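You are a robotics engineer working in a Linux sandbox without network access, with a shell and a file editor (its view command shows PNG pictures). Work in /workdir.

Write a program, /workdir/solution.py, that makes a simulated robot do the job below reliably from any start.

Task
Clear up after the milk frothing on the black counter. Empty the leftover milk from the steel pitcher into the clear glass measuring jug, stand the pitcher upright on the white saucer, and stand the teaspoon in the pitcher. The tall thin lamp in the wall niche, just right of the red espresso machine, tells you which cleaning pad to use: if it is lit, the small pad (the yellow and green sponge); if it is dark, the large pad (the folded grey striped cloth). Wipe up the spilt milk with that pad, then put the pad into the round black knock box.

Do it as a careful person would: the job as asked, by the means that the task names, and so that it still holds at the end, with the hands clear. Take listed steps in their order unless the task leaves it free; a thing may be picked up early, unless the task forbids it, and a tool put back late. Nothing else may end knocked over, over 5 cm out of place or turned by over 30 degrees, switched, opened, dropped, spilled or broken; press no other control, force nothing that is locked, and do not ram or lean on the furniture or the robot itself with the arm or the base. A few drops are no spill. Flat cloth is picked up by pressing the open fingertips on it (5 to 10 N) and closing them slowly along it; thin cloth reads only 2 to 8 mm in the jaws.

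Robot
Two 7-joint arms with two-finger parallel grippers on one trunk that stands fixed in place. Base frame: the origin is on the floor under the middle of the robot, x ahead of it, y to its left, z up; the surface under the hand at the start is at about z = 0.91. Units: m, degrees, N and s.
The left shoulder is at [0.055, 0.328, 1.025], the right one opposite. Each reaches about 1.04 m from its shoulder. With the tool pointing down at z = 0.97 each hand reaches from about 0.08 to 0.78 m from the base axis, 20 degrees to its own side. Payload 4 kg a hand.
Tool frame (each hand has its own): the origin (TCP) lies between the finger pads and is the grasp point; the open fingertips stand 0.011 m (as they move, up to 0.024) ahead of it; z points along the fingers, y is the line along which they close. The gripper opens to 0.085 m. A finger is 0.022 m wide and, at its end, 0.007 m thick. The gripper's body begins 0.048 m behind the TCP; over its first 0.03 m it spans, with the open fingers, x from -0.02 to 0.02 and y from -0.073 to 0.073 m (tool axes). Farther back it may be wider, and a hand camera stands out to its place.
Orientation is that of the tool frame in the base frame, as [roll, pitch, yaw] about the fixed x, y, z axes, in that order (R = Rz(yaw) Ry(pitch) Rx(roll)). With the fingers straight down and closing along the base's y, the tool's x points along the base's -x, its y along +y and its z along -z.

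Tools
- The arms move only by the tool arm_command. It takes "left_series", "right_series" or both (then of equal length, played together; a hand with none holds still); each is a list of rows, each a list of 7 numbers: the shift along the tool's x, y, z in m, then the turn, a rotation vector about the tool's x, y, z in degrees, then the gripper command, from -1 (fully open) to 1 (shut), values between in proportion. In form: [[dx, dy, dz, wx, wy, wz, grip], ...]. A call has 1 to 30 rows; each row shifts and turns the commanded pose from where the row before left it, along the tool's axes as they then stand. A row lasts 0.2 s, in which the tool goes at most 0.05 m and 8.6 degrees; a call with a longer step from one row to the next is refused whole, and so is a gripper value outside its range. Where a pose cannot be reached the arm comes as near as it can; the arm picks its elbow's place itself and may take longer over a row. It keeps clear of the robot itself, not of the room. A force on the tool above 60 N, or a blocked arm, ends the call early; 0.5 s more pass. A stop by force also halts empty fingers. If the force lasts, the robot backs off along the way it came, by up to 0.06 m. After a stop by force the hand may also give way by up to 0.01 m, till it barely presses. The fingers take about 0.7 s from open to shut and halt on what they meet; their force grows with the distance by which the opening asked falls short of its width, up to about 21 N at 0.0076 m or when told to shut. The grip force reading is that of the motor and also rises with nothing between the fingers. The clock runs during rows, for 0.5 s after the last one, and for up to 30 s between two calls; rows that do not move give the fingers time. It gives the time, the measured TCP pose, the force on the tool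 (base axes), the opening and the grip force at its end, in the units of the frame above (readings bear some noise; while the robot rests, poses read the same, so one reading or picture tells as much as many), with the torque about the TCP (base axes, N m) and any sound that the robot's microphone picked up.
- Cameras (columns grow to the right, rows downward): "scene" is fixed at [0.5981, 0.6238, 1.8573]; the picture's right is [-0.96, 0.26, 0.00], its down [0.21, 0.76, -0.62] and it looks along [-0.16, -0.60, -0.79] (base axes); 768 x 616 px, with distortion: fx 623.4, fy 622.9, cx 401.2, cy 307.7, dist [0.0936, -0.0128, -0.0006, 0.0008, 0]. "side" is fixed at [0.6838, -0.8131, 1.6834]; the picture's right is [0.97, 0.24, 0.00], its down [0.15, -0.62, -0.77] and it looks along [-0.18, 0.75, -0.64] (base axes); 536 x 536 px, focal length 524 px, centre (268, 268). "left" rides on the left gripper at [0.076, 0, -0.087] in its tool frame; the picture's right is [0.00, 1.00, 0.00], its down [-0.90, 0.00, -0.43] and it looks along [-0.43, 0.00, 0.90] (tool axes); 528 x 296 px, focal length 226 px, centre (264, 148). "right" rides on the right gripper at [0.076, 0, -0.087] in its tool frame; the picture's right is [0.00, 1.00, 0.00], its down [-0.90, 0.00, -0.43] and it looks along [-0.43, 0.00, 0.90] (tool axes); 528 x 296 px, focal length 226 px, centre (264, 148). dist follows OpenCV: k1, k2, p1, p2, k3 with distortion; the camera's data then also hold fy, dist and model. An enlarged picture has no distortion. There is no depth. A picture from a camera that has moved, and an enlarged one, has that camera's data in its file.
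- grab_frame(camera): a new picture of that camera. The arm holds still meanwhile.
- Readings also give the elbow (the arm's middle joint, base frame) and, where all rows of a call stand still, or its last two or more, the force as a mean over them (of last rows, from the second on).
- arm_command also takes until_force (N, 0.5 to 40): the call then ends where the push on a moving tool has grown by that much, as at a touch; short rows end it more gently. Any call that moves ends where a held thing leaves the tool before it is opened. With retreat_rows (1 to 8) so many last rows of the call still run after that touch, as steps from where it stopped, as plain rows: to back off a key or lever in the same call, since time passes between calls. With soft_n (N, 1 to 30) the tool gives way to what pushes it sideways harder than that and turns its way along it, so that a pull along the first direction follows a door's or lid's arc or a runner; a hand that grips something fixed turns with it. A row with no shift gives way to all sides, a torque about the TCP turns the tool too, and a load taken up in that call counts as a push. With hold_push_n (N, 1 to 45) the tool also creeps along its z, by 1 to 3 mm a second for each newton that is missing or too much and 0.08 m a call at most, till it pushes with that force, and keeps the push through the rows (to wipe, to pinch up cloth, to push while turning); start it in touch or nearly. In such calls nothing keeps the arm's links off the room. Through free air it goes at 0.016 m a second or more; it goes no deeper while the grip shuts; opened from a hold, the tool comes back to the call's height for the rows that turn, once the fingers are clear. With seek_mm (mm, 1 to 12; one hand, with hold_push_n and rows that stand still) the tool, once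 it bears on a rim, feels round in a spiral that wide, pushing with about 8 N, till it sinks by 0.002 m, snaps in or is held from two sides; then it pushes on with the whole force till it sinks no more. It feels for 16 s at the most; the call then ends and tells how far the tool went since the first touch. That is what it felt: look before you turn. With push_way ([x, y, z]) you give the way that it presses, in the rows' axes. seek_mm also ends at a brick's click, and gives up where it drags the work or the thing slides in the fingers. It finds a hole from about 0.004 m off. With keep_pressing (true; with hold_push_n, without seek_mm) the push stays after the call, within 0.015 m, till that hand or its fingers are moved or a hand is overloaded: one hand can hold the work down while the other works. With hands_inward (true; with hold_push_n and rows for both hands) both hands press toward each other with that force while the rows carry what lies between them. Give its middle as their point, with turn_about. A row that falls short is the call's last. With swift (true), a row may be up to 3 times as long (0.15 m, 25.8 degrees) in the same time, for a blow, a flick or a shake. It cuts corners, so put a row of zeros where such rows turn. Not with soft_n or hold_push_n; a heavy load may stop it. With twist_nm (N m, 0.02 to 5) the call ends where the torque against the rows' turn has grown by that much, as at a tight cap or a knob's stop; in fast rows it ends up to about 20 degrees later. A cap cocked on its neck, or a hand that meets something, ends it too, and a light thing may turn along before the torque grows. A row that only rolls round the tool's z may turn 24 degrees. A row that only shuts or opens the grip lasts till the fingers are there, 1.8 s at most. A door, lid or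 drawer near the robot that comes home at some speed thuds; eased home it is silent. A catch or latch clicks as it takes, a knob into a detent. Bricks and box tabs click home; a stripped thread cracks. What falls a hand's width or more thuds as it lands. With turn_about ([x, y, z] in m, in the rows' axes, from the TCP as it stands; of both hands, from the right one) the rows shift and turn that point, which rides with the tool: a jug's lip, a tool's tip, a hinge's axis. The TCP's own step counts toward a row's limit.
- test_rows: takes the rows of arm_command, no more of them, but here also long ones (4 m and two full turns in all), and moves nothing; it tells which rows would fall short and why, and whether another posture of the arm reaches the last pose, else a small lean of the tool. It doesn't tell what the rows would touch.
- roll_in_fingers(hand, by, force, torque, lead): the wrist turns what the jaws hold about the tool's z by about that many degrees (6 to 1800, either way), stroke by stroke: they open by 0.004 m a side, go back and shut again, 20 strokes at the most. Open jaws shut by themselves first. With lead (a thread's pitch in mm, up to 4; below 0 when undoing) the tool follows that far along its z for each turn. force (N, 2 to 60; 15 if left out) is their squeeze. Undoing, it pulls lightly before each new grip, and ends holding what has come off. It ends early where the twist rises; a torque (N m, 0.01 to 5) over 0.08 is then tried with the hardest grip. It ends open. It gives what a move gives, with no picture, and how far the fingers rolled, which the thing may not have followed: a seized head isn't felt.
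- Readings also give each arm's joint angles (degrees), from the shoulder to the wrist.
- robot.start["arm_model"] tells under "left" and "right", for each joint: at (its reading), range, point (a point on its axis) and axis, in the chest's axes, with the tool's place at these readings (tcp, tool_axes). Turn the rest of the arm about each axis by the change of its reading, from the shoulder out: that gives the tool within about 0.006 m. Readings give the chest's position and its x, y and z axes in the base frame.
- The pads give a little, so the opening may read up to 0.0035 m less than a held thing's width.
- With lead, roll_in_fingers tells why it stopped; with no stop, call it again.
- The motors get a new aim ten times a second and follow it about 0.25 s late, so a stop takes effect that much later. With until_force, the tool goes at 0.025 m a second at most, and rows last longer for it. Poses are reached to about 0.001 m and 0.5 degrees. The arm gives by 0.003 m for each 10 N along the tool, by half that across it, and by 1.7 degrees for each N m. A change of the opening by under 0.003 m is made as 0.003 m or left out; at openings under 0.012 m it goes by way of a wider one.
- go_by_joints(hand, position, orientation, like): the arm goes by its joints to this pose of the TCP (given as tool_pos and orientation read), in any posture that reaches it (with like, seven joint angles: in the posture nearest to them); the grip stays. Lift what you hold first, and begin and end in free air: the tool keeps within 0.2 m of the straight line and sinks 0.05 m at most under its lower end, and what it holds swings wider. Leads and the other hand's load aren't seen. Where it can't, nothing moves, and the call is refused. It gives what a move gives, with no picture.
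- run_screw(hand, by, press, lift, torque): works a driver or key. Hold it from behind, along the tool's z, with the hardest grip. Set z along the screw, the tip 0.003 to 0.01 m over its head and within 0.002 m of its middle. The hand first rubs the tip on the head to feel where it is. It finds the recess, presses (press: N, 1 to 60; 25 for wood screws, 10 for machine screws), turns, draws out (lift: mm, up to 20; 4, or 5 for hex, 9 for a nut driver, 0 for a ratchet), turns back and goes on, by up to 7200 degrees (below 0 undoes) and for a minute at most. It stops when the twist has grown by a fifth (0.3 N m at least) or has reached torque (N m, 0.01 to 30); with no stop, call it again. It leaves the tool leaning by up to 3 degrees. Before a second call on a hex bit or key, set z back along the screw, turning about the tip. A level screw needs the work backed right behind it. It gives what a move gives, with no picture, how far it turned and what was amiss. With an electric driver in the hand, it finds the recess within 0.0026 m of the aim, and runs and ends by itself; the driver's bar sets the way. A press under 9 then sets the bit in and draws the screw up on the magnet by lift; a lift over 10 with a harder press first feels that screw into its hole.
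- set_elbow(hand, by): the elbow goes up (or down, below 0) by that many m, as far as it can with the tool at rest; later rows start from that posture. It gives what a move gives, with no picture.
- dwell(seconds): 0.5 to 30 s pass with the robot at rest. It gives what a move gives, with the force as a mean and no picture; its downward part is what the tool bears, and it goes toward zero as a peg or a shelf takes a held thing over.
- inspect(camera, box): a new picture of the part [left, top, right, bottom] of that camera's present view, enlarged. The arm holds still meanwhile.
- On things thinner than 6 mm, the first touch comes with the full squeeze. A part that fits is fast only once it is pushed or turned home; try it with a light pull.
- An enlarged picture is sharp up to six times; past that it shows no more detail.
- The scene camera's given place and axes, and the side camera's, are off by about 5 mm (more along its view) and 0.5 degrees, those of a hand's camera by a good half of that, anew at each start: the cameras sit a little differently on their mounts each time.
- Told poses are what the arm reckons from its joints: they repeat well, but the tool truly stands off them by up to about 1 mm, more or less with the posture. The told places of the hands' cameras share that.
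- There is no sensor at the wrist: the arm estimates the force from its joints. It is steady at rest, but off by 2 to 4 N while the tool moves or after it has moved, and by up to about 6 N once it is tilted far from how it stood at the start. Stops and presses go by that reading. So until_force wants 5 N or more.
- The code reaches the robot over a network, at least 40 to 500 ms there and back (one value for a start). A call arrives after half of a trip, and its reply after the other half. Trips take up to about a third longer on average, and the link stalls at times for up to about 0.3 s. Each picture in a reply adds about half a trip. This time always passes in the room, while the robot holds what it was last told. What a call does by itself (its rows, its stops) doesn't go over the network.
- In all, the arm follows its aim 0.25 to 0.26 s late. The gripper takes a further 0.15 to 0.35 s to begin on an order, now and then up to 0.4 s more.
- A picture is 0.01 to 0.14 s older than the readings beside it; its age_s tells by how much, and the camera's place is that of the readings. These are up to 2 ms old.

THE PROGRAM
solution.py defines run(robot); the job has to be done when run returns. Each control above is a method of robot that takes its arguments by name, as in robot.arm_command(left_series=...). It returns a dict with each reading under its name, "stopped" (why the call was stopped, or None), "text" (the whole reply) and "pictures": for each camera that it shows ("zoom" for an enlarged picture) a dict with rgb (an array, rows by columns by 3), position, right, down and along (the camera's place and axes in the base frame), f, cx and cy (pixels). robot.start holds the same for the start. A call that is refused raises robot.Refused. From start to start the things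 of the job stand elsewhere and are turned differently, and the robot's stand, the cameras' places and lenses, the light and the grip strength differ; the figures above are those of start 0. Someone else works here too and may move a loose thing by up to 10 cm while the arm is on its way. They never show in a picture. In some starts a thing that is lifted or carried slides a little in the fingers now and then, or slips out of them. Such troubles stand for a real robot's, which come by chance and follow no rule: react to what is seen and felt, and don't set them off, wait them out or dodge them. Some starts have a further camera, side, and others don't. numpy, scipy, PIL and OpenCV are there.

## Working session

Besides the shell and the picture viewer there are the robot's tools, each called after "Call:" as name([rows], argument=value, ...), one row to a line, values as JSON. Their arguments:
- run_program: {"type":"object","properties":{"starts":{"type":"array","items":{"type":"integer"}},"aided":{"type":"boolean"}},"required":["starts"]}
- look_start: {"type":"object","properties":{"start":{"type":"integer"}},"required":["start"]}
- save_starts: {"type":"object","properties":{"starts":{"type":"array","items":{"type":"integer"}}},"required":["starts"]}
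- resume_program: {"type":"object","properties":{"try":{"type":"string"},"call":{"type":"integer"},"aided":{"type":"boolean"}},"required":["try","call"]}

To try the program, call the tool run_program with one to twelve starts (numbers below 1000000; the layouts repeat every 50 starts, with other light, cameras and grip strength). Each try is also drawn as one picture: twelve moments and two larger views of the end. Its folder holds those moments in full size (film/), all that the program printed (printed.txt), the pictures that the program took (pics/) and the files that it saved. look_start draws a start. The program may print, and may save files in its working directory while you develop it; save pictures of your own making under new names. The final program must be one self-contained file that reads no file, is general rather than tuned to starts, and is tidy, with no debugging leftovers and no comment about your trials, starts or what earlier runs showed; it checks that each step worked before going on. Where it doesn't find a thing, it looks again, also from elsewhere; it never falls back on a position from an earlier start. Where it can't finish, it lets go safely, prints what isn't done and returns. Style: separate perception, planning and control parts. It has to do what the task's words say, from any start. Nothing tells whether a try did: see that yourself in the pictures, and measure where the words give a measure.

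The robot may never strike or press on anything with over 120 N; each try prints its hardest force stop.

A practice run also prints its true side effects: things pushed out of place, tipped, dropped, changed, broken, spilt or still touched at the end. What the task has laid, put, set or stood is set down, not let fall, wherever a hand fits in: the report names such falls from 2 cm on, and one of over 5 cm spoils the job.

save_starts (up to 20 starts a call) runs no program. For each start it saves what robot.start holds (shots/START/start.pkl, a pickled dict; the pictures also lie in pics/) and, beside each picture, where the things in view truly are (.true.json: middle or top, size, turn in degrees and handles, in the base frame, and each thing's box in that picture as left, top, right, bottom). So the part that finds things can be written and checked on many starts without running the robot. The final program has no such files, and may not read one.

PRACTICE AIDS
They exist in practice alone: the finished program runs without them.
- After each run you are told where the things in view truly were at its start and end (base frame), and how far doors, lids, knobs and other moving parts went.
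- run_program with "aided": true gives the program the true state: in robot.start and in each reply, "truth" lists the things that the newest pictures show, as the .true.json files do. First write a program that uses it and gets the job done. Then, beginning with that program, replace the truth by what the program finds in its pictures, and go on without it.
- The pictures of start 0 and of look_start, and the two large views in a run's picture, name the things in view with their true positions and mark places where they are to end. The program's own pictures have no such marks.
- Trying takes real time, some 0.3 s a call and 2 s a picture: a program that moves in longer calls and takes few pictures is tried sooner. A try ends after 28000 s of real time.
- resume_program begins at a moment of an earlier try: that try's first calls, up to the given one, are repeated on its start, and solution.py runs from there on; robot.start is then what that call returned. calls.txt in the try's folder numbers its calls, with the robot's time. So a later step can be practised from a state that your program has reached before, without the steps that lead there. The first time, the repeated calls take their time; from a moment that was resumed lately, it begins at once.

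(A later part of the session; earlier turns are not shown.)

View /workdir/dev/m.png

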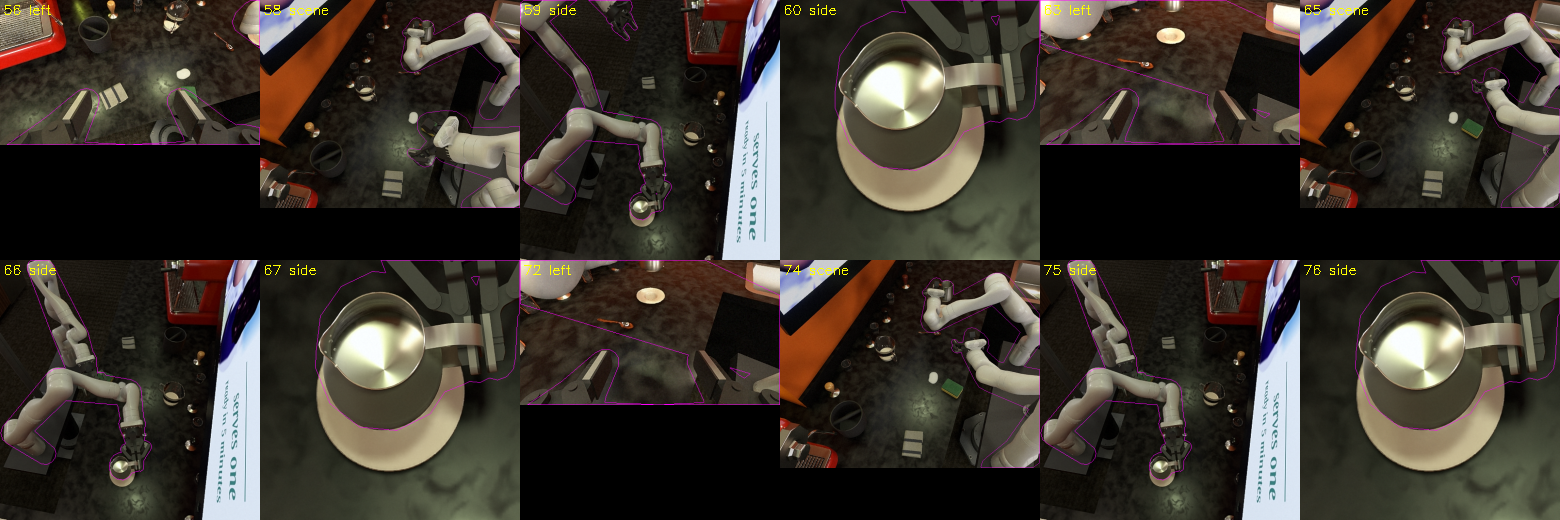

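```bash
cd /workdir && ls && wc -l src/* && cat src/00_head* src/10_geometry* src/20_views*
```

```text
dev
log.pkl
pics
runs
shots
solution.py
src
start0
   42 src/00_head.py
   78 src/10_geometry.py
  177 src/20_views.py
  238 src/25_finding.py
  157 src/30_tracking.py
  159 src/40_kinematics.py
  160 src/45_planner.py
  348 src/50_ways.py
  141 src/60_control.py
  334 src/70_job.py
 1834 total
"""Clears up after the milk frothing.

The parts, in order: geometry, perception (pictures, finding things, keeping track of them),
planning (the arms, the choice of motions, the ways to do each step), control, and the job itself.
Lengths are in metres and angles in degrees, except for joint angles, which are in radians.
"""

import copy
import functools
import itertools
from dataclasses import dataclass, replace

import cv2
import numpy as np
from scipy import ndimage
from scipy.spatial.transform import Rotation

# The room
TOP = 0.91                                      # height of the counter
COUNTER = ((0.24, -0.70), (0.88, 0.60))         # about where its corners are, as far as the cameras see it
LOOKOUTS = ((0.55, 0.25, TOP), (0.55, -0.3, TOP))   # where to look for what has not been seen
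LAMP_NICHE = np.array([1.15, 0.66, 1.2])        # about where to look for the lamp
OPEN_COUNTER = ((-0.39, -1.35), (0.16, 0.0))    # the corners of its free part, from the machine's corner
MACHINE_KEEP_OUT = (0.6, 0.53)                  # the arms stay short of this corner till the machine is seen

# The robot
SIDES = ("left", "right")
FULL_OPENING = 0.085
HAND_CAMERA = (0.076, 0, -0.087)                # in the tool's axes
JOINT_MARGIN = 5                                # degrees kept from the ends of the joints
WRIST_SPAN = (0.26, 0.728)                      # least and greatest distance from shoulder to wrist
TRUNK = [(-0.05, 0, 0.055, 2.0), (0.055, 0.328, 0.06, 1.08), (0.055, -0.328, 0.06, 1.08)]   # x, y, radius, top
MAX_ROWS = 30
BRISK, GENTLE, CREEP = (0.045, 8), (0.02, 4), (0.004, 2)    # metres and degrees in a row

# The job
ATTEMPTS = 6                                    # at each step
SAUCER_WELL = 0.013                             # how high the saucer holds the pitcher
POUR_TILTS = np.arange(0, 121, 10)
SKIM = 0.008                                    # how high a thing hangs just before it is set down


# ---------------------------------------------------------------- geometry

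def shift(x=0.0, y=0.0, z=0.0):
    pose = np.eye(4)
    pose[:3, 3] = x, y, z
    return pose


def turn(axis, degrees):
    pose = np.eye(4)
    pose[:3, :3] = Rotation.from_euler(axis, degrees, degrees=True).as_matrix()
    return pose


def placed(pose, points):
    """Points given in the pose's own axes, in the axes that the pose is given in."""
    return np.asarray(points, float) @ pose[:3, :3].T + pose[:3, 3]


def unit(heading):
    return np.array([np.cos(np.radians(heading)), np.sin(np.radians(heading))])


def heading_of(vector):
    return float(np.degrees(np.arctan2(vector[1], vector[0])))


def wrapped(degrees):
    return (degrees + 180.0) % 360.0 - 180.0


def distance(a, b):
    return float(np.hypot(a[0] - b[0], a[1] - b[1]))


def arc(radius, start=0, end=360, centre=(0, 0)):
    """Points on a circle, or on an ellipse where the radius is a pair."""
    return np.array([centre + np.multiply(radius, unit(angle)) for angle in np.linspace(start, end, 49)])


def tool_pose(point, heading, descent, camera_ahead=True):
    """The fingers point along `heading`, `descent` degrees below level, and close along a level line.

    The hand's camera is on the upper (far) side of the fingers, or else on the lower (near) side.
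    """
    return shift(*point) @ turn("z", heading) @ turn("y", 90 + descent) @ turn("z", 180 if camera_ahead else 0)


def between(start, end, fractions):
    """Poses on the straight way from one pose to another."""
    swing = Rotation.from_matrix(start[:3, :3].T @ end[:3, :3]).as_rotvec()
    fractions = np.asarray(fractions, float)[:, None]
    poses = np.tile(np.eye(4), (len(fractions), 1, 1))
    poses[:, :3, :3] = start[:3, :3] @ Rotation.from_rotvec(fractions * swing).as_matrix()
    poses[:, :3, 3] = start[:3, 3] + fractions * (end[:3, 3] - start[:3, 3])
    return list(poses)


def separation(start, end):
    """How far two poses are apart, in metres and in degrees."""
    cosine = (np.trace(start[:3, :3].T @ end[:3, :3]) - 1) / 2
    return np.linalg.norm(end[:3, 3] - start[:3, 3]), np.degrees(np.arccos(np.clip(cosine, -1, 1)))


def subdivided(waypoints, step, swing, eased=False):
    """Poses along the waypoints, at most `step` metres and `swing` degrees apart, without the first."""
    gaps = [separation(a, b) for a, b in zip(waypoints, waypoints[1:])]
    marks = np.cumsum([0] + [max(way / step, angle / swing, 1e-9) for way, angle in gaps])
    ramp = 2 if eased else 0
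    count = max(1, int(np.ceil(marks[-1])) + ramp)
    pace = np.minimum(ramp + 1, np.minimum(np.arange(count) + 1, count - np.arange(count)))
    poses = []
    for mark in np.cumsum(pace) / pace.sum() * marks[-1]:
        leg = min(np.searchsorted(marks, mark) - 1, len(gaps) - 1)
        poses += between(waypoints[leg], waypoints[leg + 1], [(mark - marks[leg]) / (marks[leg + 1] - marks[leg])])
    return poses


# ---------------------------------------------------------------- perception: pictures and cameras

class Grid:
    """Cells over a part of the counter; the columns run along x and the rows along y."""

    def __init__(self, low, high, step):
        self.low, self.step = np.array(low, float), step
        self.x, self.y = np.meshgrid(*(np.arange(a, b + step / 2, step) for a, b in zip(low, high)))

    @classmethod
    def around(cls, centre, reach, step):
        return cls(np.array(centre[:2]) - reach, np.array(centre[:2]) + reach, step)

    def points(self, height):
        return np.stack([self.x, self.y, np.full_like(self.x, height)], -1)

    def place(self, cells):
        return self.low + self.step * np.asarray(cells, float)


class View:
    """A picture, the pose of its camera, and the parts of it that the robot does not hide."""

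    def __init__(self, camera, picture, mount, limbs):
        self.camera, self.rgb = camera, picture["rgb"]
        self.told = shift(*picture["position"])
        axes = np.array([picture[name] for name in ("right", "down", "along")]).T
        self.told[:3, :3] = Rotation.from_matrix(axes).as_matrix()
        self.pose = self.told @ mount
        self.focal = np.array([picture["f"], picture.get("fy", picture["f"])])
        self.centre = np.array([picture["cx"], picture["cy"]])
        self.distortion = picture.get("dist", np.zeros(5))
        self.size = np.array(self.rgb.shape[1::-1])
        self.clear = np.ones(self.rgb.shape[:2], np.uint8)
        for limb in limbs:
            self.hide_limb(limb)

    def counter_level(self):
        """How bright the bare counter comes out."""
        rgb, seen = self.sample(Grid(*COUNTER, 0.01).points(TOP), 0.0)
        return max(float(np.percentile(rgb.max(-1)[seen], 35)), 0.04) if seen.any() else 0.2

    def project(self, points):
        """The pixels at which points appear, and their depths."""
        local = (np.asarray(points, float) - self.pose[:3, 3]) @ self.pose[:3, :3]
        depth = local[..., 2]
        x, y = (np.clip(local[..., axis] / np.maximum(depth, 0.01), -1.6, 1.6) for axis in (0, 1))
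        if np.any(self.distortion):
            k1, k2, p1, p2, k3 = self.distortion
            r2 = np.minimum(x * x + y * y, 2.0)
            radial = 1 + r2 * (k1 + r2 * (k2 + r2 * k3))
            x, y = x * radial + 2 * p1 * x * y + p2 * (r2 + 2 * x * x), y * radial + p1 * (r2 + 2 * y * y) + 2 * p2 * x * y
        return np.stack([x, y], -1) * self.focal + self.centre, depth

    def hide(self, corners):
        """Marks what lies behind the convex body with these corners."""
        cv2.fillConvexPoly(self.clear, cv2.convexHull(self.project(corners)[0].astype(np.int32)), 0)

    def hide_limb(self, balls):
        outlines = []
        for *centre, radius in balls:
            sight = centre - self.pose[:3, 3]
            if sight @ self.pose[:3, 2] > radius:
                outlines.append(centre + 1.1 * radius * arc(1)[::4] @ np.linalg.svd(sight[None])[2][1:])
        for pair in zip(outlines, outlines[1:] or outlines):
            self.hide(np.vstack(pair))

    def without(self, cylinders):
        """The same view with upright cylinders (x, y, radius, top) hidden as well."""
        view = copy.copy(self)
        view.clear = self.clear.copy()
        for x, y, radius, top in cylinders:
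            view.hide([(*point, height) for point in arc(radius, centre=(x, y))[::3] for height in (TOP, top)])
        return view

    def sample(self, points, step):
        """The colours at a grid of points that lie `step` apart, and where they are in sight."""
        pixels, depth = self.project(points)
        pixels = (pixels - 0.5).astype(np.float32)
        fineness = step * self.focal[0] / max(np.median(depth), 0.1)
        rgb = self.rgb.astype(np.float32) / 255
        if fineness > 1.2:
            rgb = cv2.GaussianBlur(rgb, (0, 0), 0.4 * fineness)
        seen = cv2.remap(self.clear, pixels, None, cv2.INTER_NEAREST) * (depth > 0.03)
        return cv2.remap(rgb, pixels, None, cv2.INTER_LINEAR, borderMode=cv2.BORDER_REPLICATE), seen > 0

    def sight_of(self, point, reach):
        """The share of a level disc round a point that is in sight."""
        disc = Grid.around(point, reach, reach / 3).points(point[2])
        pixels, depth = self.project(disc)
        seen = cv2.remap(self.clear, pixels.astype(np.float32), None, cv2.INTER_NEAREST) * (depth > 0.03)
        return float(seen[np.linalg.norm(disc - point, axis=-1) <= reach].mean())

    def box_round(self, point, reach):
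        """The part of the picture that shows a ball round a point, or None where that is most of it."""
        pixel, depth = self.project(point)
        half = max(self.focal[0] * reach / max(depth, 0.01), self.size.min() / 12) * self.size / self.size.min()
        if half[0] > 0.42 * self.size[0]:
            return None
        pixel = np.clip(pixel, half, self.size - half)
        return np.r_[pixel - half, pixel + half].clip(0, np.tile(self.size, 2)).tolist()


def counter_pattern(view, grid):
    """The counter's mottling as a view shows it from above, and where it shows."""
    rgb, seen = view.sample(grid.points(TOP), grid.step)
    level = np.log(rgb[..., 0] + 0.5 * rgb[..., 1] + 0.05)
    pattern = cv2.GaussianBlur(level, (0, 0), 1.0) - cv2.GaussianBlur(level, (0, 0), 4.0)
    return np.tanh(pattern / 0.12), seen


def pattern_shifts(first, second, search, half=14):
    """Cells at which two views show the same piece of pattern, and by how many cells it lies apart in them."""
    (pattern, seen), (other, other_seen), found = first, second, []
    both = cv2.erode((seen & other_seen).astype(np.uint8), np.ones((2 * half + 1,) * 2, np.uint8))
    rim = half + search
    for row, column in itertools.product(*(range(rim, size - rim, 18) for size in pattern.shape)):
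        if both[row, column]:
            piece = pattern[row - half:row + half + 1, column - half:column + half + 1]
            likeness = cv2.matchTemplate(other[row - rim:row + rim + 1, column - rim:column + rim + 1], piece, cv2.TM_CCOEFF_NORMED)
            cell, best = peak(likeness)
            if best > 0.65 and np.abs(cell - search).max() < search:
                found.append((column, row, *(cell - search)))
    return np.array(found).reshape(-1, 4)


def peak(scores):
    """The column and row of the highest score, to a fraction of a cell, and that score."""
    _, best, _, (column, row) = cv2.minMaxLoc(scores)
    return np.array([summit(scores[row], column), summit(scores[:, column], row)]), best


def summit(values, index):
    if not 0 < index < len(values) - 1:
        return float(index)
    before, middle, after = values[index - 1:index + 2]
    return index + float(np.clip((after - before) / max(2 * (2 * middle - before - after), 1e-9), -0.5, 0.5))


def mount_effect(view, points):
    """How points that a view sees on the counter shift with a shift and a turn of its camera."""
    rays, axes = points - view.pose[:3, 3], view.pose[:3, :3].T
    moves = np.concatenate([np.tile(axes, (len(rays), 1, 1)), np.cross(axes, rays[:, None])], axis=1)
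    return (moves - moves[..., 2:] * (rays / rays[:, 2:])[:, None])[..., :2].transpose(0, 2, 1)


def calibrate(views):
    """How each camera sits on its mount, such that all views agree on the counter's pattern."""
    cameras = sorted({view.camera for view in views})
    mounts = {camera: np.eye(4) for camera in cameras}
    play = np.outer([0.6 if camera in SIDES else 1.0 for camera in cameras], [0.004, 0.004, 0.008, 0.008, 0.008, 0.008]).ravel()
    errors, grid = np.zeros(len(play)), Grid(np.subtract(COUNTER[0], 0.03), np.add(COUNTER[1], 0.04), 0.0025)
    for search in (14, 4):
        patterns = [counter_pattern(view, grid) for view in views]
        effects, shifts = [np.zeros((0, 2, len(play)))], [np.zeros((0, 2))]
        for (a, first), (b, second) in itertools.combinations(zip(views, patterns), 2):
            found = pattern_shifts(first, second, search)
            points = np.c_[grid.place(found[:, :2]), np.full(len(found), TOP)]
            effect = np.zeros((len(found), 2, len(cameras), 6))
            effect[:, :, cameras.index(a.camera)] += mount_effect(a, points)
            effect[:, :, cameras.index(b.camera)] -= mount_effect(b, points)
            effects.append(effect.reshape(len(found), 2, len(play)))
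            shifts.append(grid.step * found[:, 2:] + effects[-1] @ errors)
        effects, shifts = np.concatenate(effects), np.concatenate(shifts)
        for scatter in np.geomspace(search * grid.step / 2, 0.001, 10):
            weights = 1 / (1 + np.square((effects @ errors - shifts) / scatter).sum(1)) ** 2 / 0.003 ** 2
            normal = np.einsum("n,nik,nil->kl", weights, effects, effects, optimize=True) + np.diag(play ** -2.0)
            errors = np.linalg.solve(normal, np.einsum("n,nik,ni->k", weights, effects, shifts))
        for camera, error in zip(cameras, errors.reshape(-1, 6)):
            mounts[camera] = shift(*error[:3])
            mounts[camera][:3, :3] = Rotation.from_rotvec(error[3:]).as_matrix()
        for view in views:
            view.pose = view.told @ mounts[view.camera]
    return mounts
```

```bash
cd /workdir && cat src/25_finding*
```

```text
# ---------------------------------------------------------------- perception: finding things

def oblong(length, width):
    return np.array([(1, 1), (-1, 1), (-1, -1), (1, -1), (1, 1)]) * (length / 2, width / 2)


def spouted(radius, spread, tip):
    return np.vstack([(tip, 0), arc(radius, spread, 360 - spread), (tip, 0)])


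def rails(start, end, half_width):
    return [np.array([(start, side * half_width), (end, side * half_width)]) for side in (1, -1)]


def redness(rgb, _):
    return 1.0 * (rgb[..., 0] > 0.2) * (rgb[..., 1] < 0.25 * rgb[..., 0])


def greenness(rgb, _):
    return np.clip(((rgb[..., 1] - np.maximum(rgb[..., 0], rgb[..., 2])) / (rgb[..., 1] + 0.03) - 0.12) / 0.12, 0, 1)


def yellowness(rgb, _):
    red, green, blue = np.moveaxis(rgb, -1, 0)
    return np.clip(((green - blue) / (green + 0.1) - 0.3) / 0.1, 0, 1) * (red > green) * (red < 1.6 * green)


def lightness(rgb, counter_level):
    return np.clip((rgb.max(-1) / counter_level - 1.4) / 1.2, 0, 1)


def whiteness(rgb, counter_level):
    return np.clip(rgb.min(-1) / counter_level - 2.2, 0, 1)


@dataclass
class Look:
    """A thing as seen from above, in its own axes.

    `edges` are outlines by their height over its foot; `face` is a height, an outline and the tints it may have.
    It looks the same again after `period` degrees, and is believed from the score `enough` on.
    """
    size: float
    period: int
    enough: float
    edges: dict
    face: tuple = ()


SPOON_END = np.array([(-0.035, 0.0045), (-0.069, 0.005), (-0.069, -0.005), (-0.035, -0.0045)])
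SPOON_BOWL = np.vstack([(-0.005, -0.0025), (0.022, -0.0025), arc((0.023, 0.0145), -170, 170, (0.046, 0)), (0.022, 0.0025), (-0.005, 0.0025)])
LOOKS = {
    "pitcher": Look(0.075, 360, 0.4, {0.097: [spouted(0.032, 42, 0.0395)], 0.092: rails(-0.061, -0.034, 0.0075)},
                    (0.090, arc(0.03), lightness)),
    "jug": Look(0.095, 360, 0.26, {0.111: [spouted(0.0555, 35, 0.067)], 0.100: rails(-0.087, -0.06, 0.006), 0.002: [arc(0.042)]}),
    "knock box": Look(0.075, 180, 0.4, {0.120: [arc(0.070), arc(0.065)], 0.100: rails(-0.055, 0.055, 0.0095) * 2}),
    "saucer": Look(0.065, 0, 0.62, {0.016: [arc(0.061)]}, (0.016, arc(0.061), lightness)),
    "spoon": Look(0.075, 360, 0.42, {0.002: [SPOON_END], 0.007: rails(-0.035, -0.005, 0.0035), 0.011: [SPOON_BOWL]},
                  (0.007, np.vstack([SPOON_END, SPOON_BOWL]), lightness)),
    "sponge": Look(0.06, 180, 0.45, {0.029: [oblong(0.093, 0.063)]}, (0.029, oblong(0.093, 0.063), greenness, yellowness)),
    "cloth": Look(0.075, 180, 0.4, {0.008: [oblong(0.11, 0.087)]}, (0.008, oblong(0.11, 0.087), lightness)),
}
PAD_TINTS = {"sponge": yellowness, "cloth": lightness}

# Upright cylinders round each standing thing: offset along its own x axis, radius and height.
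BULK = {
    "pitcher": [(0, 0.043, 0.098), (-0.057, 0.017, 0.096)],
    "jug": [(0, 0.058, 0.113), (0.045, 0.024, 0.113), (-0.075, 0.02, 0.108)],
    "knock box": [(0, 0.073, 0.121)],
    "saucer": [(0, 0.061, 0.019)],
    "spoon": [(offset, 0.024, 0.014) for offset in (0, -0.046, 0.046)],
    "sponge": [(offset, 0.042, 0.031) for offset in (-0.018, 0.018)],
    "cloth": [(offset, 0.062, 0.015) for offset in (-0.015, 0.015)],
}


@dataclass
class Sighting:
    """Where a thing stands: its foot's middle, the heading of its own x axis, and how well it matched."""
    place: np.ndarray
    yaw: float
    score: float

    @property
    def pose(self):
        return shift(*self.place) @ turn("z", self.yaw)

    def is_near(self, other):
        return other is not None and distance(self.place, other.place) < 0.012

    def agrees_with(self, other, look):
        turned = look.period and abs(wrapped((self.yaw - other.yaw) * 360 / look.period)) * look.period / 360
        return self.is_near(other) and turned < 20


def edge_field(rgb, seen):
    """How clearly, and in which direction, an edge runs through each cell; doubled angles make it two-sided."""
    smooth = cv2.GaussianBlur(np.sqrt(rgb), (0, 0), 0.7)
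    dx, dy = cv2.Sobel(smooth, -1, 1, 0), cv2.Sobel(smooth, -1, 0, 1)
    xx, yy, xy = (cv2.transform(product, np.ones((1, 3))) for product in (dx * dx, dy * dy, dx * dy))
    return np.dstack([yy - xx, -2 * xy]) / (xx + yy + 6 * np.median((xx + yy)[seen]) + 1e-5)[..., None]


def fused(views, grid, height, measure):
    """The mean of a measure over the views that see each cell of a level plane."""
    points, total, count = grid.points(height), 0.0, 0
    for view in views:
        rgb, seen = view.sample(points, grid.step)
        if seen.any():
            total, count = total + measure(view, rgb, seen) * seen[..., None], count + seen[..., None]
    return np.float32(total / np.maximum(count, min(len(views), 1.5))) if np.any(count) else None


def tinted(views, grid, height, tint):
    """How much of a tint the views show in each cell of a level plane; None out of sight."""
    layer = fused(views, grid, height, lambda view, rgb, _: tint(rgb, view.counter_level)[..., None])
    return None if layer is None else layer[..., 0]


def tint_share(views, tint, centre, radius):
    """The largest share of a level disc that one of the views shows in a tint."""
    grid = Grid.around(centre, radius, 0.002)
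    disc = np.hypot(grid.x - centre[0], grid.y - centre[1]) <= radius
    layers = [tinted([view], grid, centre[2], tint) for view in views]
    return max((layer[disc].mean() for layer in layers if layer is not None), default=0.0)


def templates(look, yaw, step):
    """The look drawn into cells at one heading, layer by layer; a perfect match scores 1."""
    half = int(look.size / step) + 3
    spin = turn("z", yaw)[:2, :2].T / step
    layers, length = [], 0.0
    for lines in look.edges.values():
        layer = np.zeros((2 * half + 1, 2 * half + 1, 2), np.float32)
        for line in lines:
            corners = line @ spin + half
            marks = np.r_[0, np.cumsum(np.linalg.norm(np.diff(corners, axis=0), axis=1))]
            dense = np.array([np.interp(np.arange(0, marks[-1], 0.25), marks, axis) for axis in corners.T]).T
            doubled = 2 * np.arctan2(*np.gradient(dense, axis=0).T[::-1])
            np.add.at(layer, tuple(np.rint(dense).astype(int).T[::-1]), np.c_[np.cos(doubled), np.sin(doubled)])
            length += len(dense)
        layers.append(layer)
    layers = [layer / length for layer in layers]
    if not look.face:
        return layers
    inside = np.zeros((2 * half + 1,) * 2, np.uint8)
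    cv2.fillPoly(inside, [np.rint((look.face[1] @ spin + half) * 16).astype(np.int32)], 1, shift=4)
    band = cv2.dilate(inside, cv2.getStructuringElement(cv2.MORPH_ELLIPSE, (2 * int(0.012 / step) + 1,) * 2)) - inside
    return [0.5 * layer for layer in layers] + [np.float32(0.5 * inside / inside.sum() - 0.4 * band / band.sum())[..., None]]


def match(look, views, low, high, foot, step, yaws, taken=()):
    """The best place for a look between two corners, away from the `taken` places, or None out of sight."""
    margin = (int(look.size / step) + 3) * step
    grid = Grid(np.subtract(low, margin), np.add(high, margin), step)
    edges = [fused(views, grid, foot + height, lambda _, rgb, seen: edge_field(rgb, seen)) for height in look.edges]
    faces = [tinted(views, grid, foot + look.face[0], tint) for tint in look.face[2:]]
    if any(layer is None for layer in edges + faces):
        return None
    edges, faces = ([cv2.GaussianBlur(layer, (0, 0), 0.6) for layer in layers] for layers in (edges, faces))
    peaks = []
    for yaw in yaws:
        drawn = templates(look, yaw, step)
        scores = sum(cv2.matchTemplate(layer, template, cv2.TM_CCORR) for layer, template in zip(edges, drawn))
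        if faces:
            scores += np.max([cv2.matchTemplate(layer, drawn[-1], cv2.TM_CCORR) for layer in faces], axis=0)
        for place in taken:
            cv2.circle(scores, np.rint((np.array(place[:2]) - low) / step).astype(int).tolist(), int(0.06 / step), -1.0, -1)
        peaks.append(peak(scores))
    scores = np.array([score for _, score in peaks])
    best = int(scores.argmax())
    yaw = np.interp(summit(scores, best), np.arange(len(yaws)), yaws)
    return Sighting(np.r_[low + step * peaks[best][0], foot], float(wrapped(yaw)), float(scores[best]))


def search(look, views, low, high, foot=TOP, taken=()):
    """A rough sighting anywhere between two corners."""
    yaws = np.arange(0, look.period, 6 if look is LOOKS["spoon"] else 12) if look.period else [0]
    return match(look, views, np.array(low), np.array(high), foot, 0.002, yaws, taken)


def refine(look, views, rough):
    """An exact sighting near a rough one."""
    yaws = rough.yaw + np.arange(-18, 19, 3) if look.period else [0]
    return match(look, views, rough.place[:2] - 0.01, rough.place[:2] + 0.01, rough.place[2], 0.001, yaws)


def pinpoint(look, views, rough, known):
    """An exact sighting at a rough one's place, however it is turned; in doubt, the known heading stands."""
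    turned = search(look, views, rough.place[:2] - 0.01, rough.place[:2] + 0.01, rough.place[2])
    found = turned and refine(look, views, turned)
    if found and found.is_near(known):
        kept = refine(look, views, replace(found, yaw=known.yaw))
        if kept.score > found.score - 0.025:
            return kept
    return found


def find_milk(views, low, high):
    """The points of the counter on which milk lies, blob by blob, the largest first; None out of sight."""
    grid = Grid(low, high, 0.002)
    white = tinted(views, grid, TOP + 0.001, whiteness)
    if white is None:
        return None
    labels, count = ndimage.label(ndimage.binary_opening(white > 0.62))
    blobs = [np.c_[grid.x[labels == label], grid.y[labels == label]] for label in range(1, count + 1)]
    return sorted(blobs, key=len, reverse=True)


def find_machine(views):
    """The corner of the red espresso machine that points at the robot, or None."""
    grid = Grid((0.4, 0.3), (0.95, 0.9), 0.004)
    red = tinted(views, grid, TOP + 0.05, redness)
    if red is None:
        return None
    labels, count = ndimage.label(ndimage.binary_opening(red > 0.5, iterations=2))
    if count == 0:
        return None
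    body = labels == np.bincount(labels[labels > 0]).argmax()
    return np.array([grid.x[body].min(), grid.y[body].min()]) if body.sum() > 400 else None


def read_lamp(view):
    """Whether the lamp is lit, that is, outshines the orange wall; None where no tall thin pale bar shows before it."""
    ahead = np.r_[unit(heading_of(LAMP_NICHE - view.pose[:3, 3])), 0]
    wall = Grid((-0.3, -0.25), (0.3, 0.25), 0.002)
    rgb, seen = view.sample(LAMP_NICHE + wall.x[..., None] * np.cross(ahead, (0, 0, 1)) + wall.y[..., None] * (0, 0, 1), wall.step)
    red, green, blue = np.moveaxis(cv2.GaussianBlur(rgb, (0, 0), 0.8) + 0.01, -1, 0)
    orange = seen & (blue < 0.36 * red) & (green > 0.22 * red) & (green < 0.62 * red)
    pale = cv2.morphologyEx((seen & ((blue > 0.42 * red) | (green > 0.7 * red))).astype(np.uint8), cv2.MORPH_OPEN, np.ones((15, 2)))
    for rows, columns in ndimage.find_objects(ndimage.label(pale)[0]):
        height, width = (wall.step * (part.stop - part.start) for part in (rows, columns))
        if 0.15 < height < 0.42 and 0.008 < width < 0.3 * height and orange[rows, columns.stop + 2:columns.stop + 8].sum() > 3 * height / wall.step:
            glare = green[rows, columns] > min(1.1 * np.percentile(red[orange], 90), 0.9)
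            return bool(glare.any(axis=1).mean() > 0.5)
    return None
```

```bash
cd /workdir && cat src/30_tracking*
```

```text
# ---------------------------------------------------------------- perception: keeping track of things

class Eyes:
    """The cameras."""

    def __init__(self, link, arms):
        self.link, self.arms = link, arms
        pictures = link.robot.start["pictures"]
        self.mounts = {camera: np.eye(4) for camera in pictures}
        self.first = [self.view_of(camera, pictures[camera]) for camera in SIDES]

    def view_of(self, camera, picture):
        return View(camera, picture, self.mounts[camera], [limb for arm in self.arms for limb in arm.limbs()])

    def view(self, camera):
        return self.view_of(camera, self.link.call("grab_frame", camera=camera)["pictures"][camera])

    def views(self):
        return [self.view(camera) for camera in self.mounts]

    def close_up(self, view, point, reach):
        """An enlarged picture of a ball round a point, from a camera that still stands as in `view`."""
        box = view.box_round(point, reach)
        if box is None:
            return view
        close = self.view_of(view.camera, self.link.call("inspect", camera=view.camera, box=box)["pictures"]["zoom"])
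        close.counter_level = view.counter_level
        return close

    def close_ups(self, views, point, reach):
        """Enlarged pictures from the cameras that see most of a place."""
        sights = np.array([view.sight_of(point, reach) for view in views])
        chosen = [index for index in np.argsort(-sights)[:3] if sights[index] > max(0.6 * sights.max(), 0.2)]
        return [self.close_up(views[index], point, reach + 0.04) for index in chosen]


class Scene:
    """Where things stood when they were last seen."""

    def __init__(self, eyes):
        self.eyes = eyes
        self.things = {}                        # sightings of what stands by itself
        self.loose = set(LOOKS)                 # what should be standing by itself
        self.stowed = set()                     # what has been let go inside another thing
        self.machine = None                     # the espresso machine's corner
        self.spill = np.zeros((0, 2))           # points with milk on them

    def remove(self, name):
        self.loose.discard(name)
        self.things.pop(name, None)

    def expect(self, name, pose):
        """Notes that a thing has been left at or below a pose, till it is seen there."""
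        self.loose.add(name)
        self.stowed.discard(name)
        self.things[name] = Sighting(self.standing(name, pose[:2, 3]), heading_of(pose[:2, 0]), 0.0)

    def standing(self, name, place):
        """Where the foot of a thing is that stands at a place: on the counter or in the saucer."""
        saucer = self.things.get("saucer")
        raised = name == "pitcher" and saucer and distance(place, saucer.place) < 0.025
        return np.r_[place[:2], TOP + SAUCER_WELL if raised else TOP]

    def open_counter(self):
        """The corners of the part of the counter on which the things of the job may stand."""
        return self.machine + OPEN_COUNTER[0], self.machine + OPEN_COUNTER[1]

    def cylinders(self, without=()):
        """Upright cylinders (x, y, radius, top) that cover the things."""
        cylinders = [(*placed(thing.pose, (offset, 0, 0))[:2], radius, thing.place[2] + height)
                     for name, thing in self.things.items() if name not in without for offset, radius, height in BULK[name]]
        if "spoon" in self.stowed and "pitcher" not in without:
            cylinders.append((*self.things["pitcher"].place[:2], 0.05, TOP + 0.16))
        if len(self.spill) and "spill" not in without:
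            middle, radius = cv2.minEnclosingCircle(self.spill.astype(np.float32))
            cylinders.append((*middle, radius, TOP + 0.003))
        return cylinders

    def partners(self, name):
        """A thing, and what may stand on or under it."""
        return ("pitcher", "saucer") if name in ("pitcher", "saucer") else (name,)

    def unblocked(self, views, name):
        """The views without the parts in which something taller stands before a flat thing."""
        if BULK[name][0][2] > 0.05:
            return views
        tall = [cylinder for cylinder in self.cylinders(self.partners(name)) if cylinder[3] > TOP + 0.05]
        return [view.without(tall) for view in views]

    def seek(self, name, views, near=None):
        """The best match of a thing, anywhere or within a nudge of a sighting; None out of sight."""
        views = self.unblocked(views, name)
        taken = [thing.place for other, thing in self.things.items() if other not in self.partners(name)]
        if near is None:
            rough = search(LOOKS[name], views, *self.open_counter(), TOP, taken)
        else:
            rough = search(LOOKS[name], views, near.place[:2] - 0.125, near.place[:2] + 0.125, near.place[2], taken)
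        return rough and refine(LOOKS[name], views, replace(rough, place=self.standing(name, rough.place)))

    def survey(self, views):
        """Finds what has not been found yet, and follows what is no longer at its place."""
        for name in sorted(self.loose, key=list(LOOKS).index):
            look, known = LOOKS[name], self.things.get(name)
            if known and max(view.sight_of(known.place, look.size) for view in self.unblocked(views, name)) < 0.6:
                continue
            found = self.seek(name, views, known)
            if found and found.score >= look.enough and not found.is_near(known):
                self.things[name] = found

    def sight(self, name, near=None):
        """Looks round, and then closely at one thing; gives its sighting, or None.

        A weaker match will do where it only bears out the place at which the thing was before.
        """
        views, look, known = self.eyes.views(), LOOKS[name], self.things.get(name)
        self.survey(views)
        rough = self.seek(name, views, near)
        if rough is None:
            return None
        middle = rough.place + (0, 0, 0.8 * BULK[name][0][2])
        close = self.eyes.close_ups(self.unblocked(views, name), middle, look.size)
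        found = pinpoint(look, self.unblocked(close, name), rough, known)
        if found is None or found.score < look.enough * (0.7 if found.is_near(known) else 1):
            return None
        self.things[name] = found
        return found

    def has_moved(self, name):
        """Whether a thing now shows at another place than before."""
        known = self.things[name]
        found = self.sight(name, known)
        return found is not None and not found.is_near(known)

    def shows_inside(self, name, tint, height, radius, share):
        """Whether a share of the disc at a height within a vessel shows a tint."""
        centre = self.things[name].place + (0, 0, height)
        return tint_share(self.eyes.close_ups(self.eyes.views(), centre, radius), tint, centre, radius) > share

    def find_spill(self):
        """Looks for the largest patch of milk on the open counter; tells whether there is one."""
        views = [view.without(self.cylinders(["spill"])) for view in self.eyes.views()]
        low, high = self.open_counter()
        blobs = [blob for blob in find_milk(views, low, high - 0.05) or [] if len(blob) > 100]
        if blobs:
            self.spill = blobs[0]
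        return bool(blobs)

    def is_wiped(self):
        """Looks closely at where the milk was; tells whether that place is in sight and clean."""
        middle, things = np.r_[self.spill.mean(0), TOP], self.cylinders(["spill"])
        views = self.eyes.close_ups([view.without(things) for view in self.eyes.views()], middle, 0.06)
        views = [view.without(things) for view in views]
        if max((view.sight_of(middle, 0.05) for view in views), default=0) < 0.7:
            return False
        return all(len(blob) < 20 for blob in find_milk(views, self.spill.min(0) - 0.02, self.spill.max(0) + 0.02))
```

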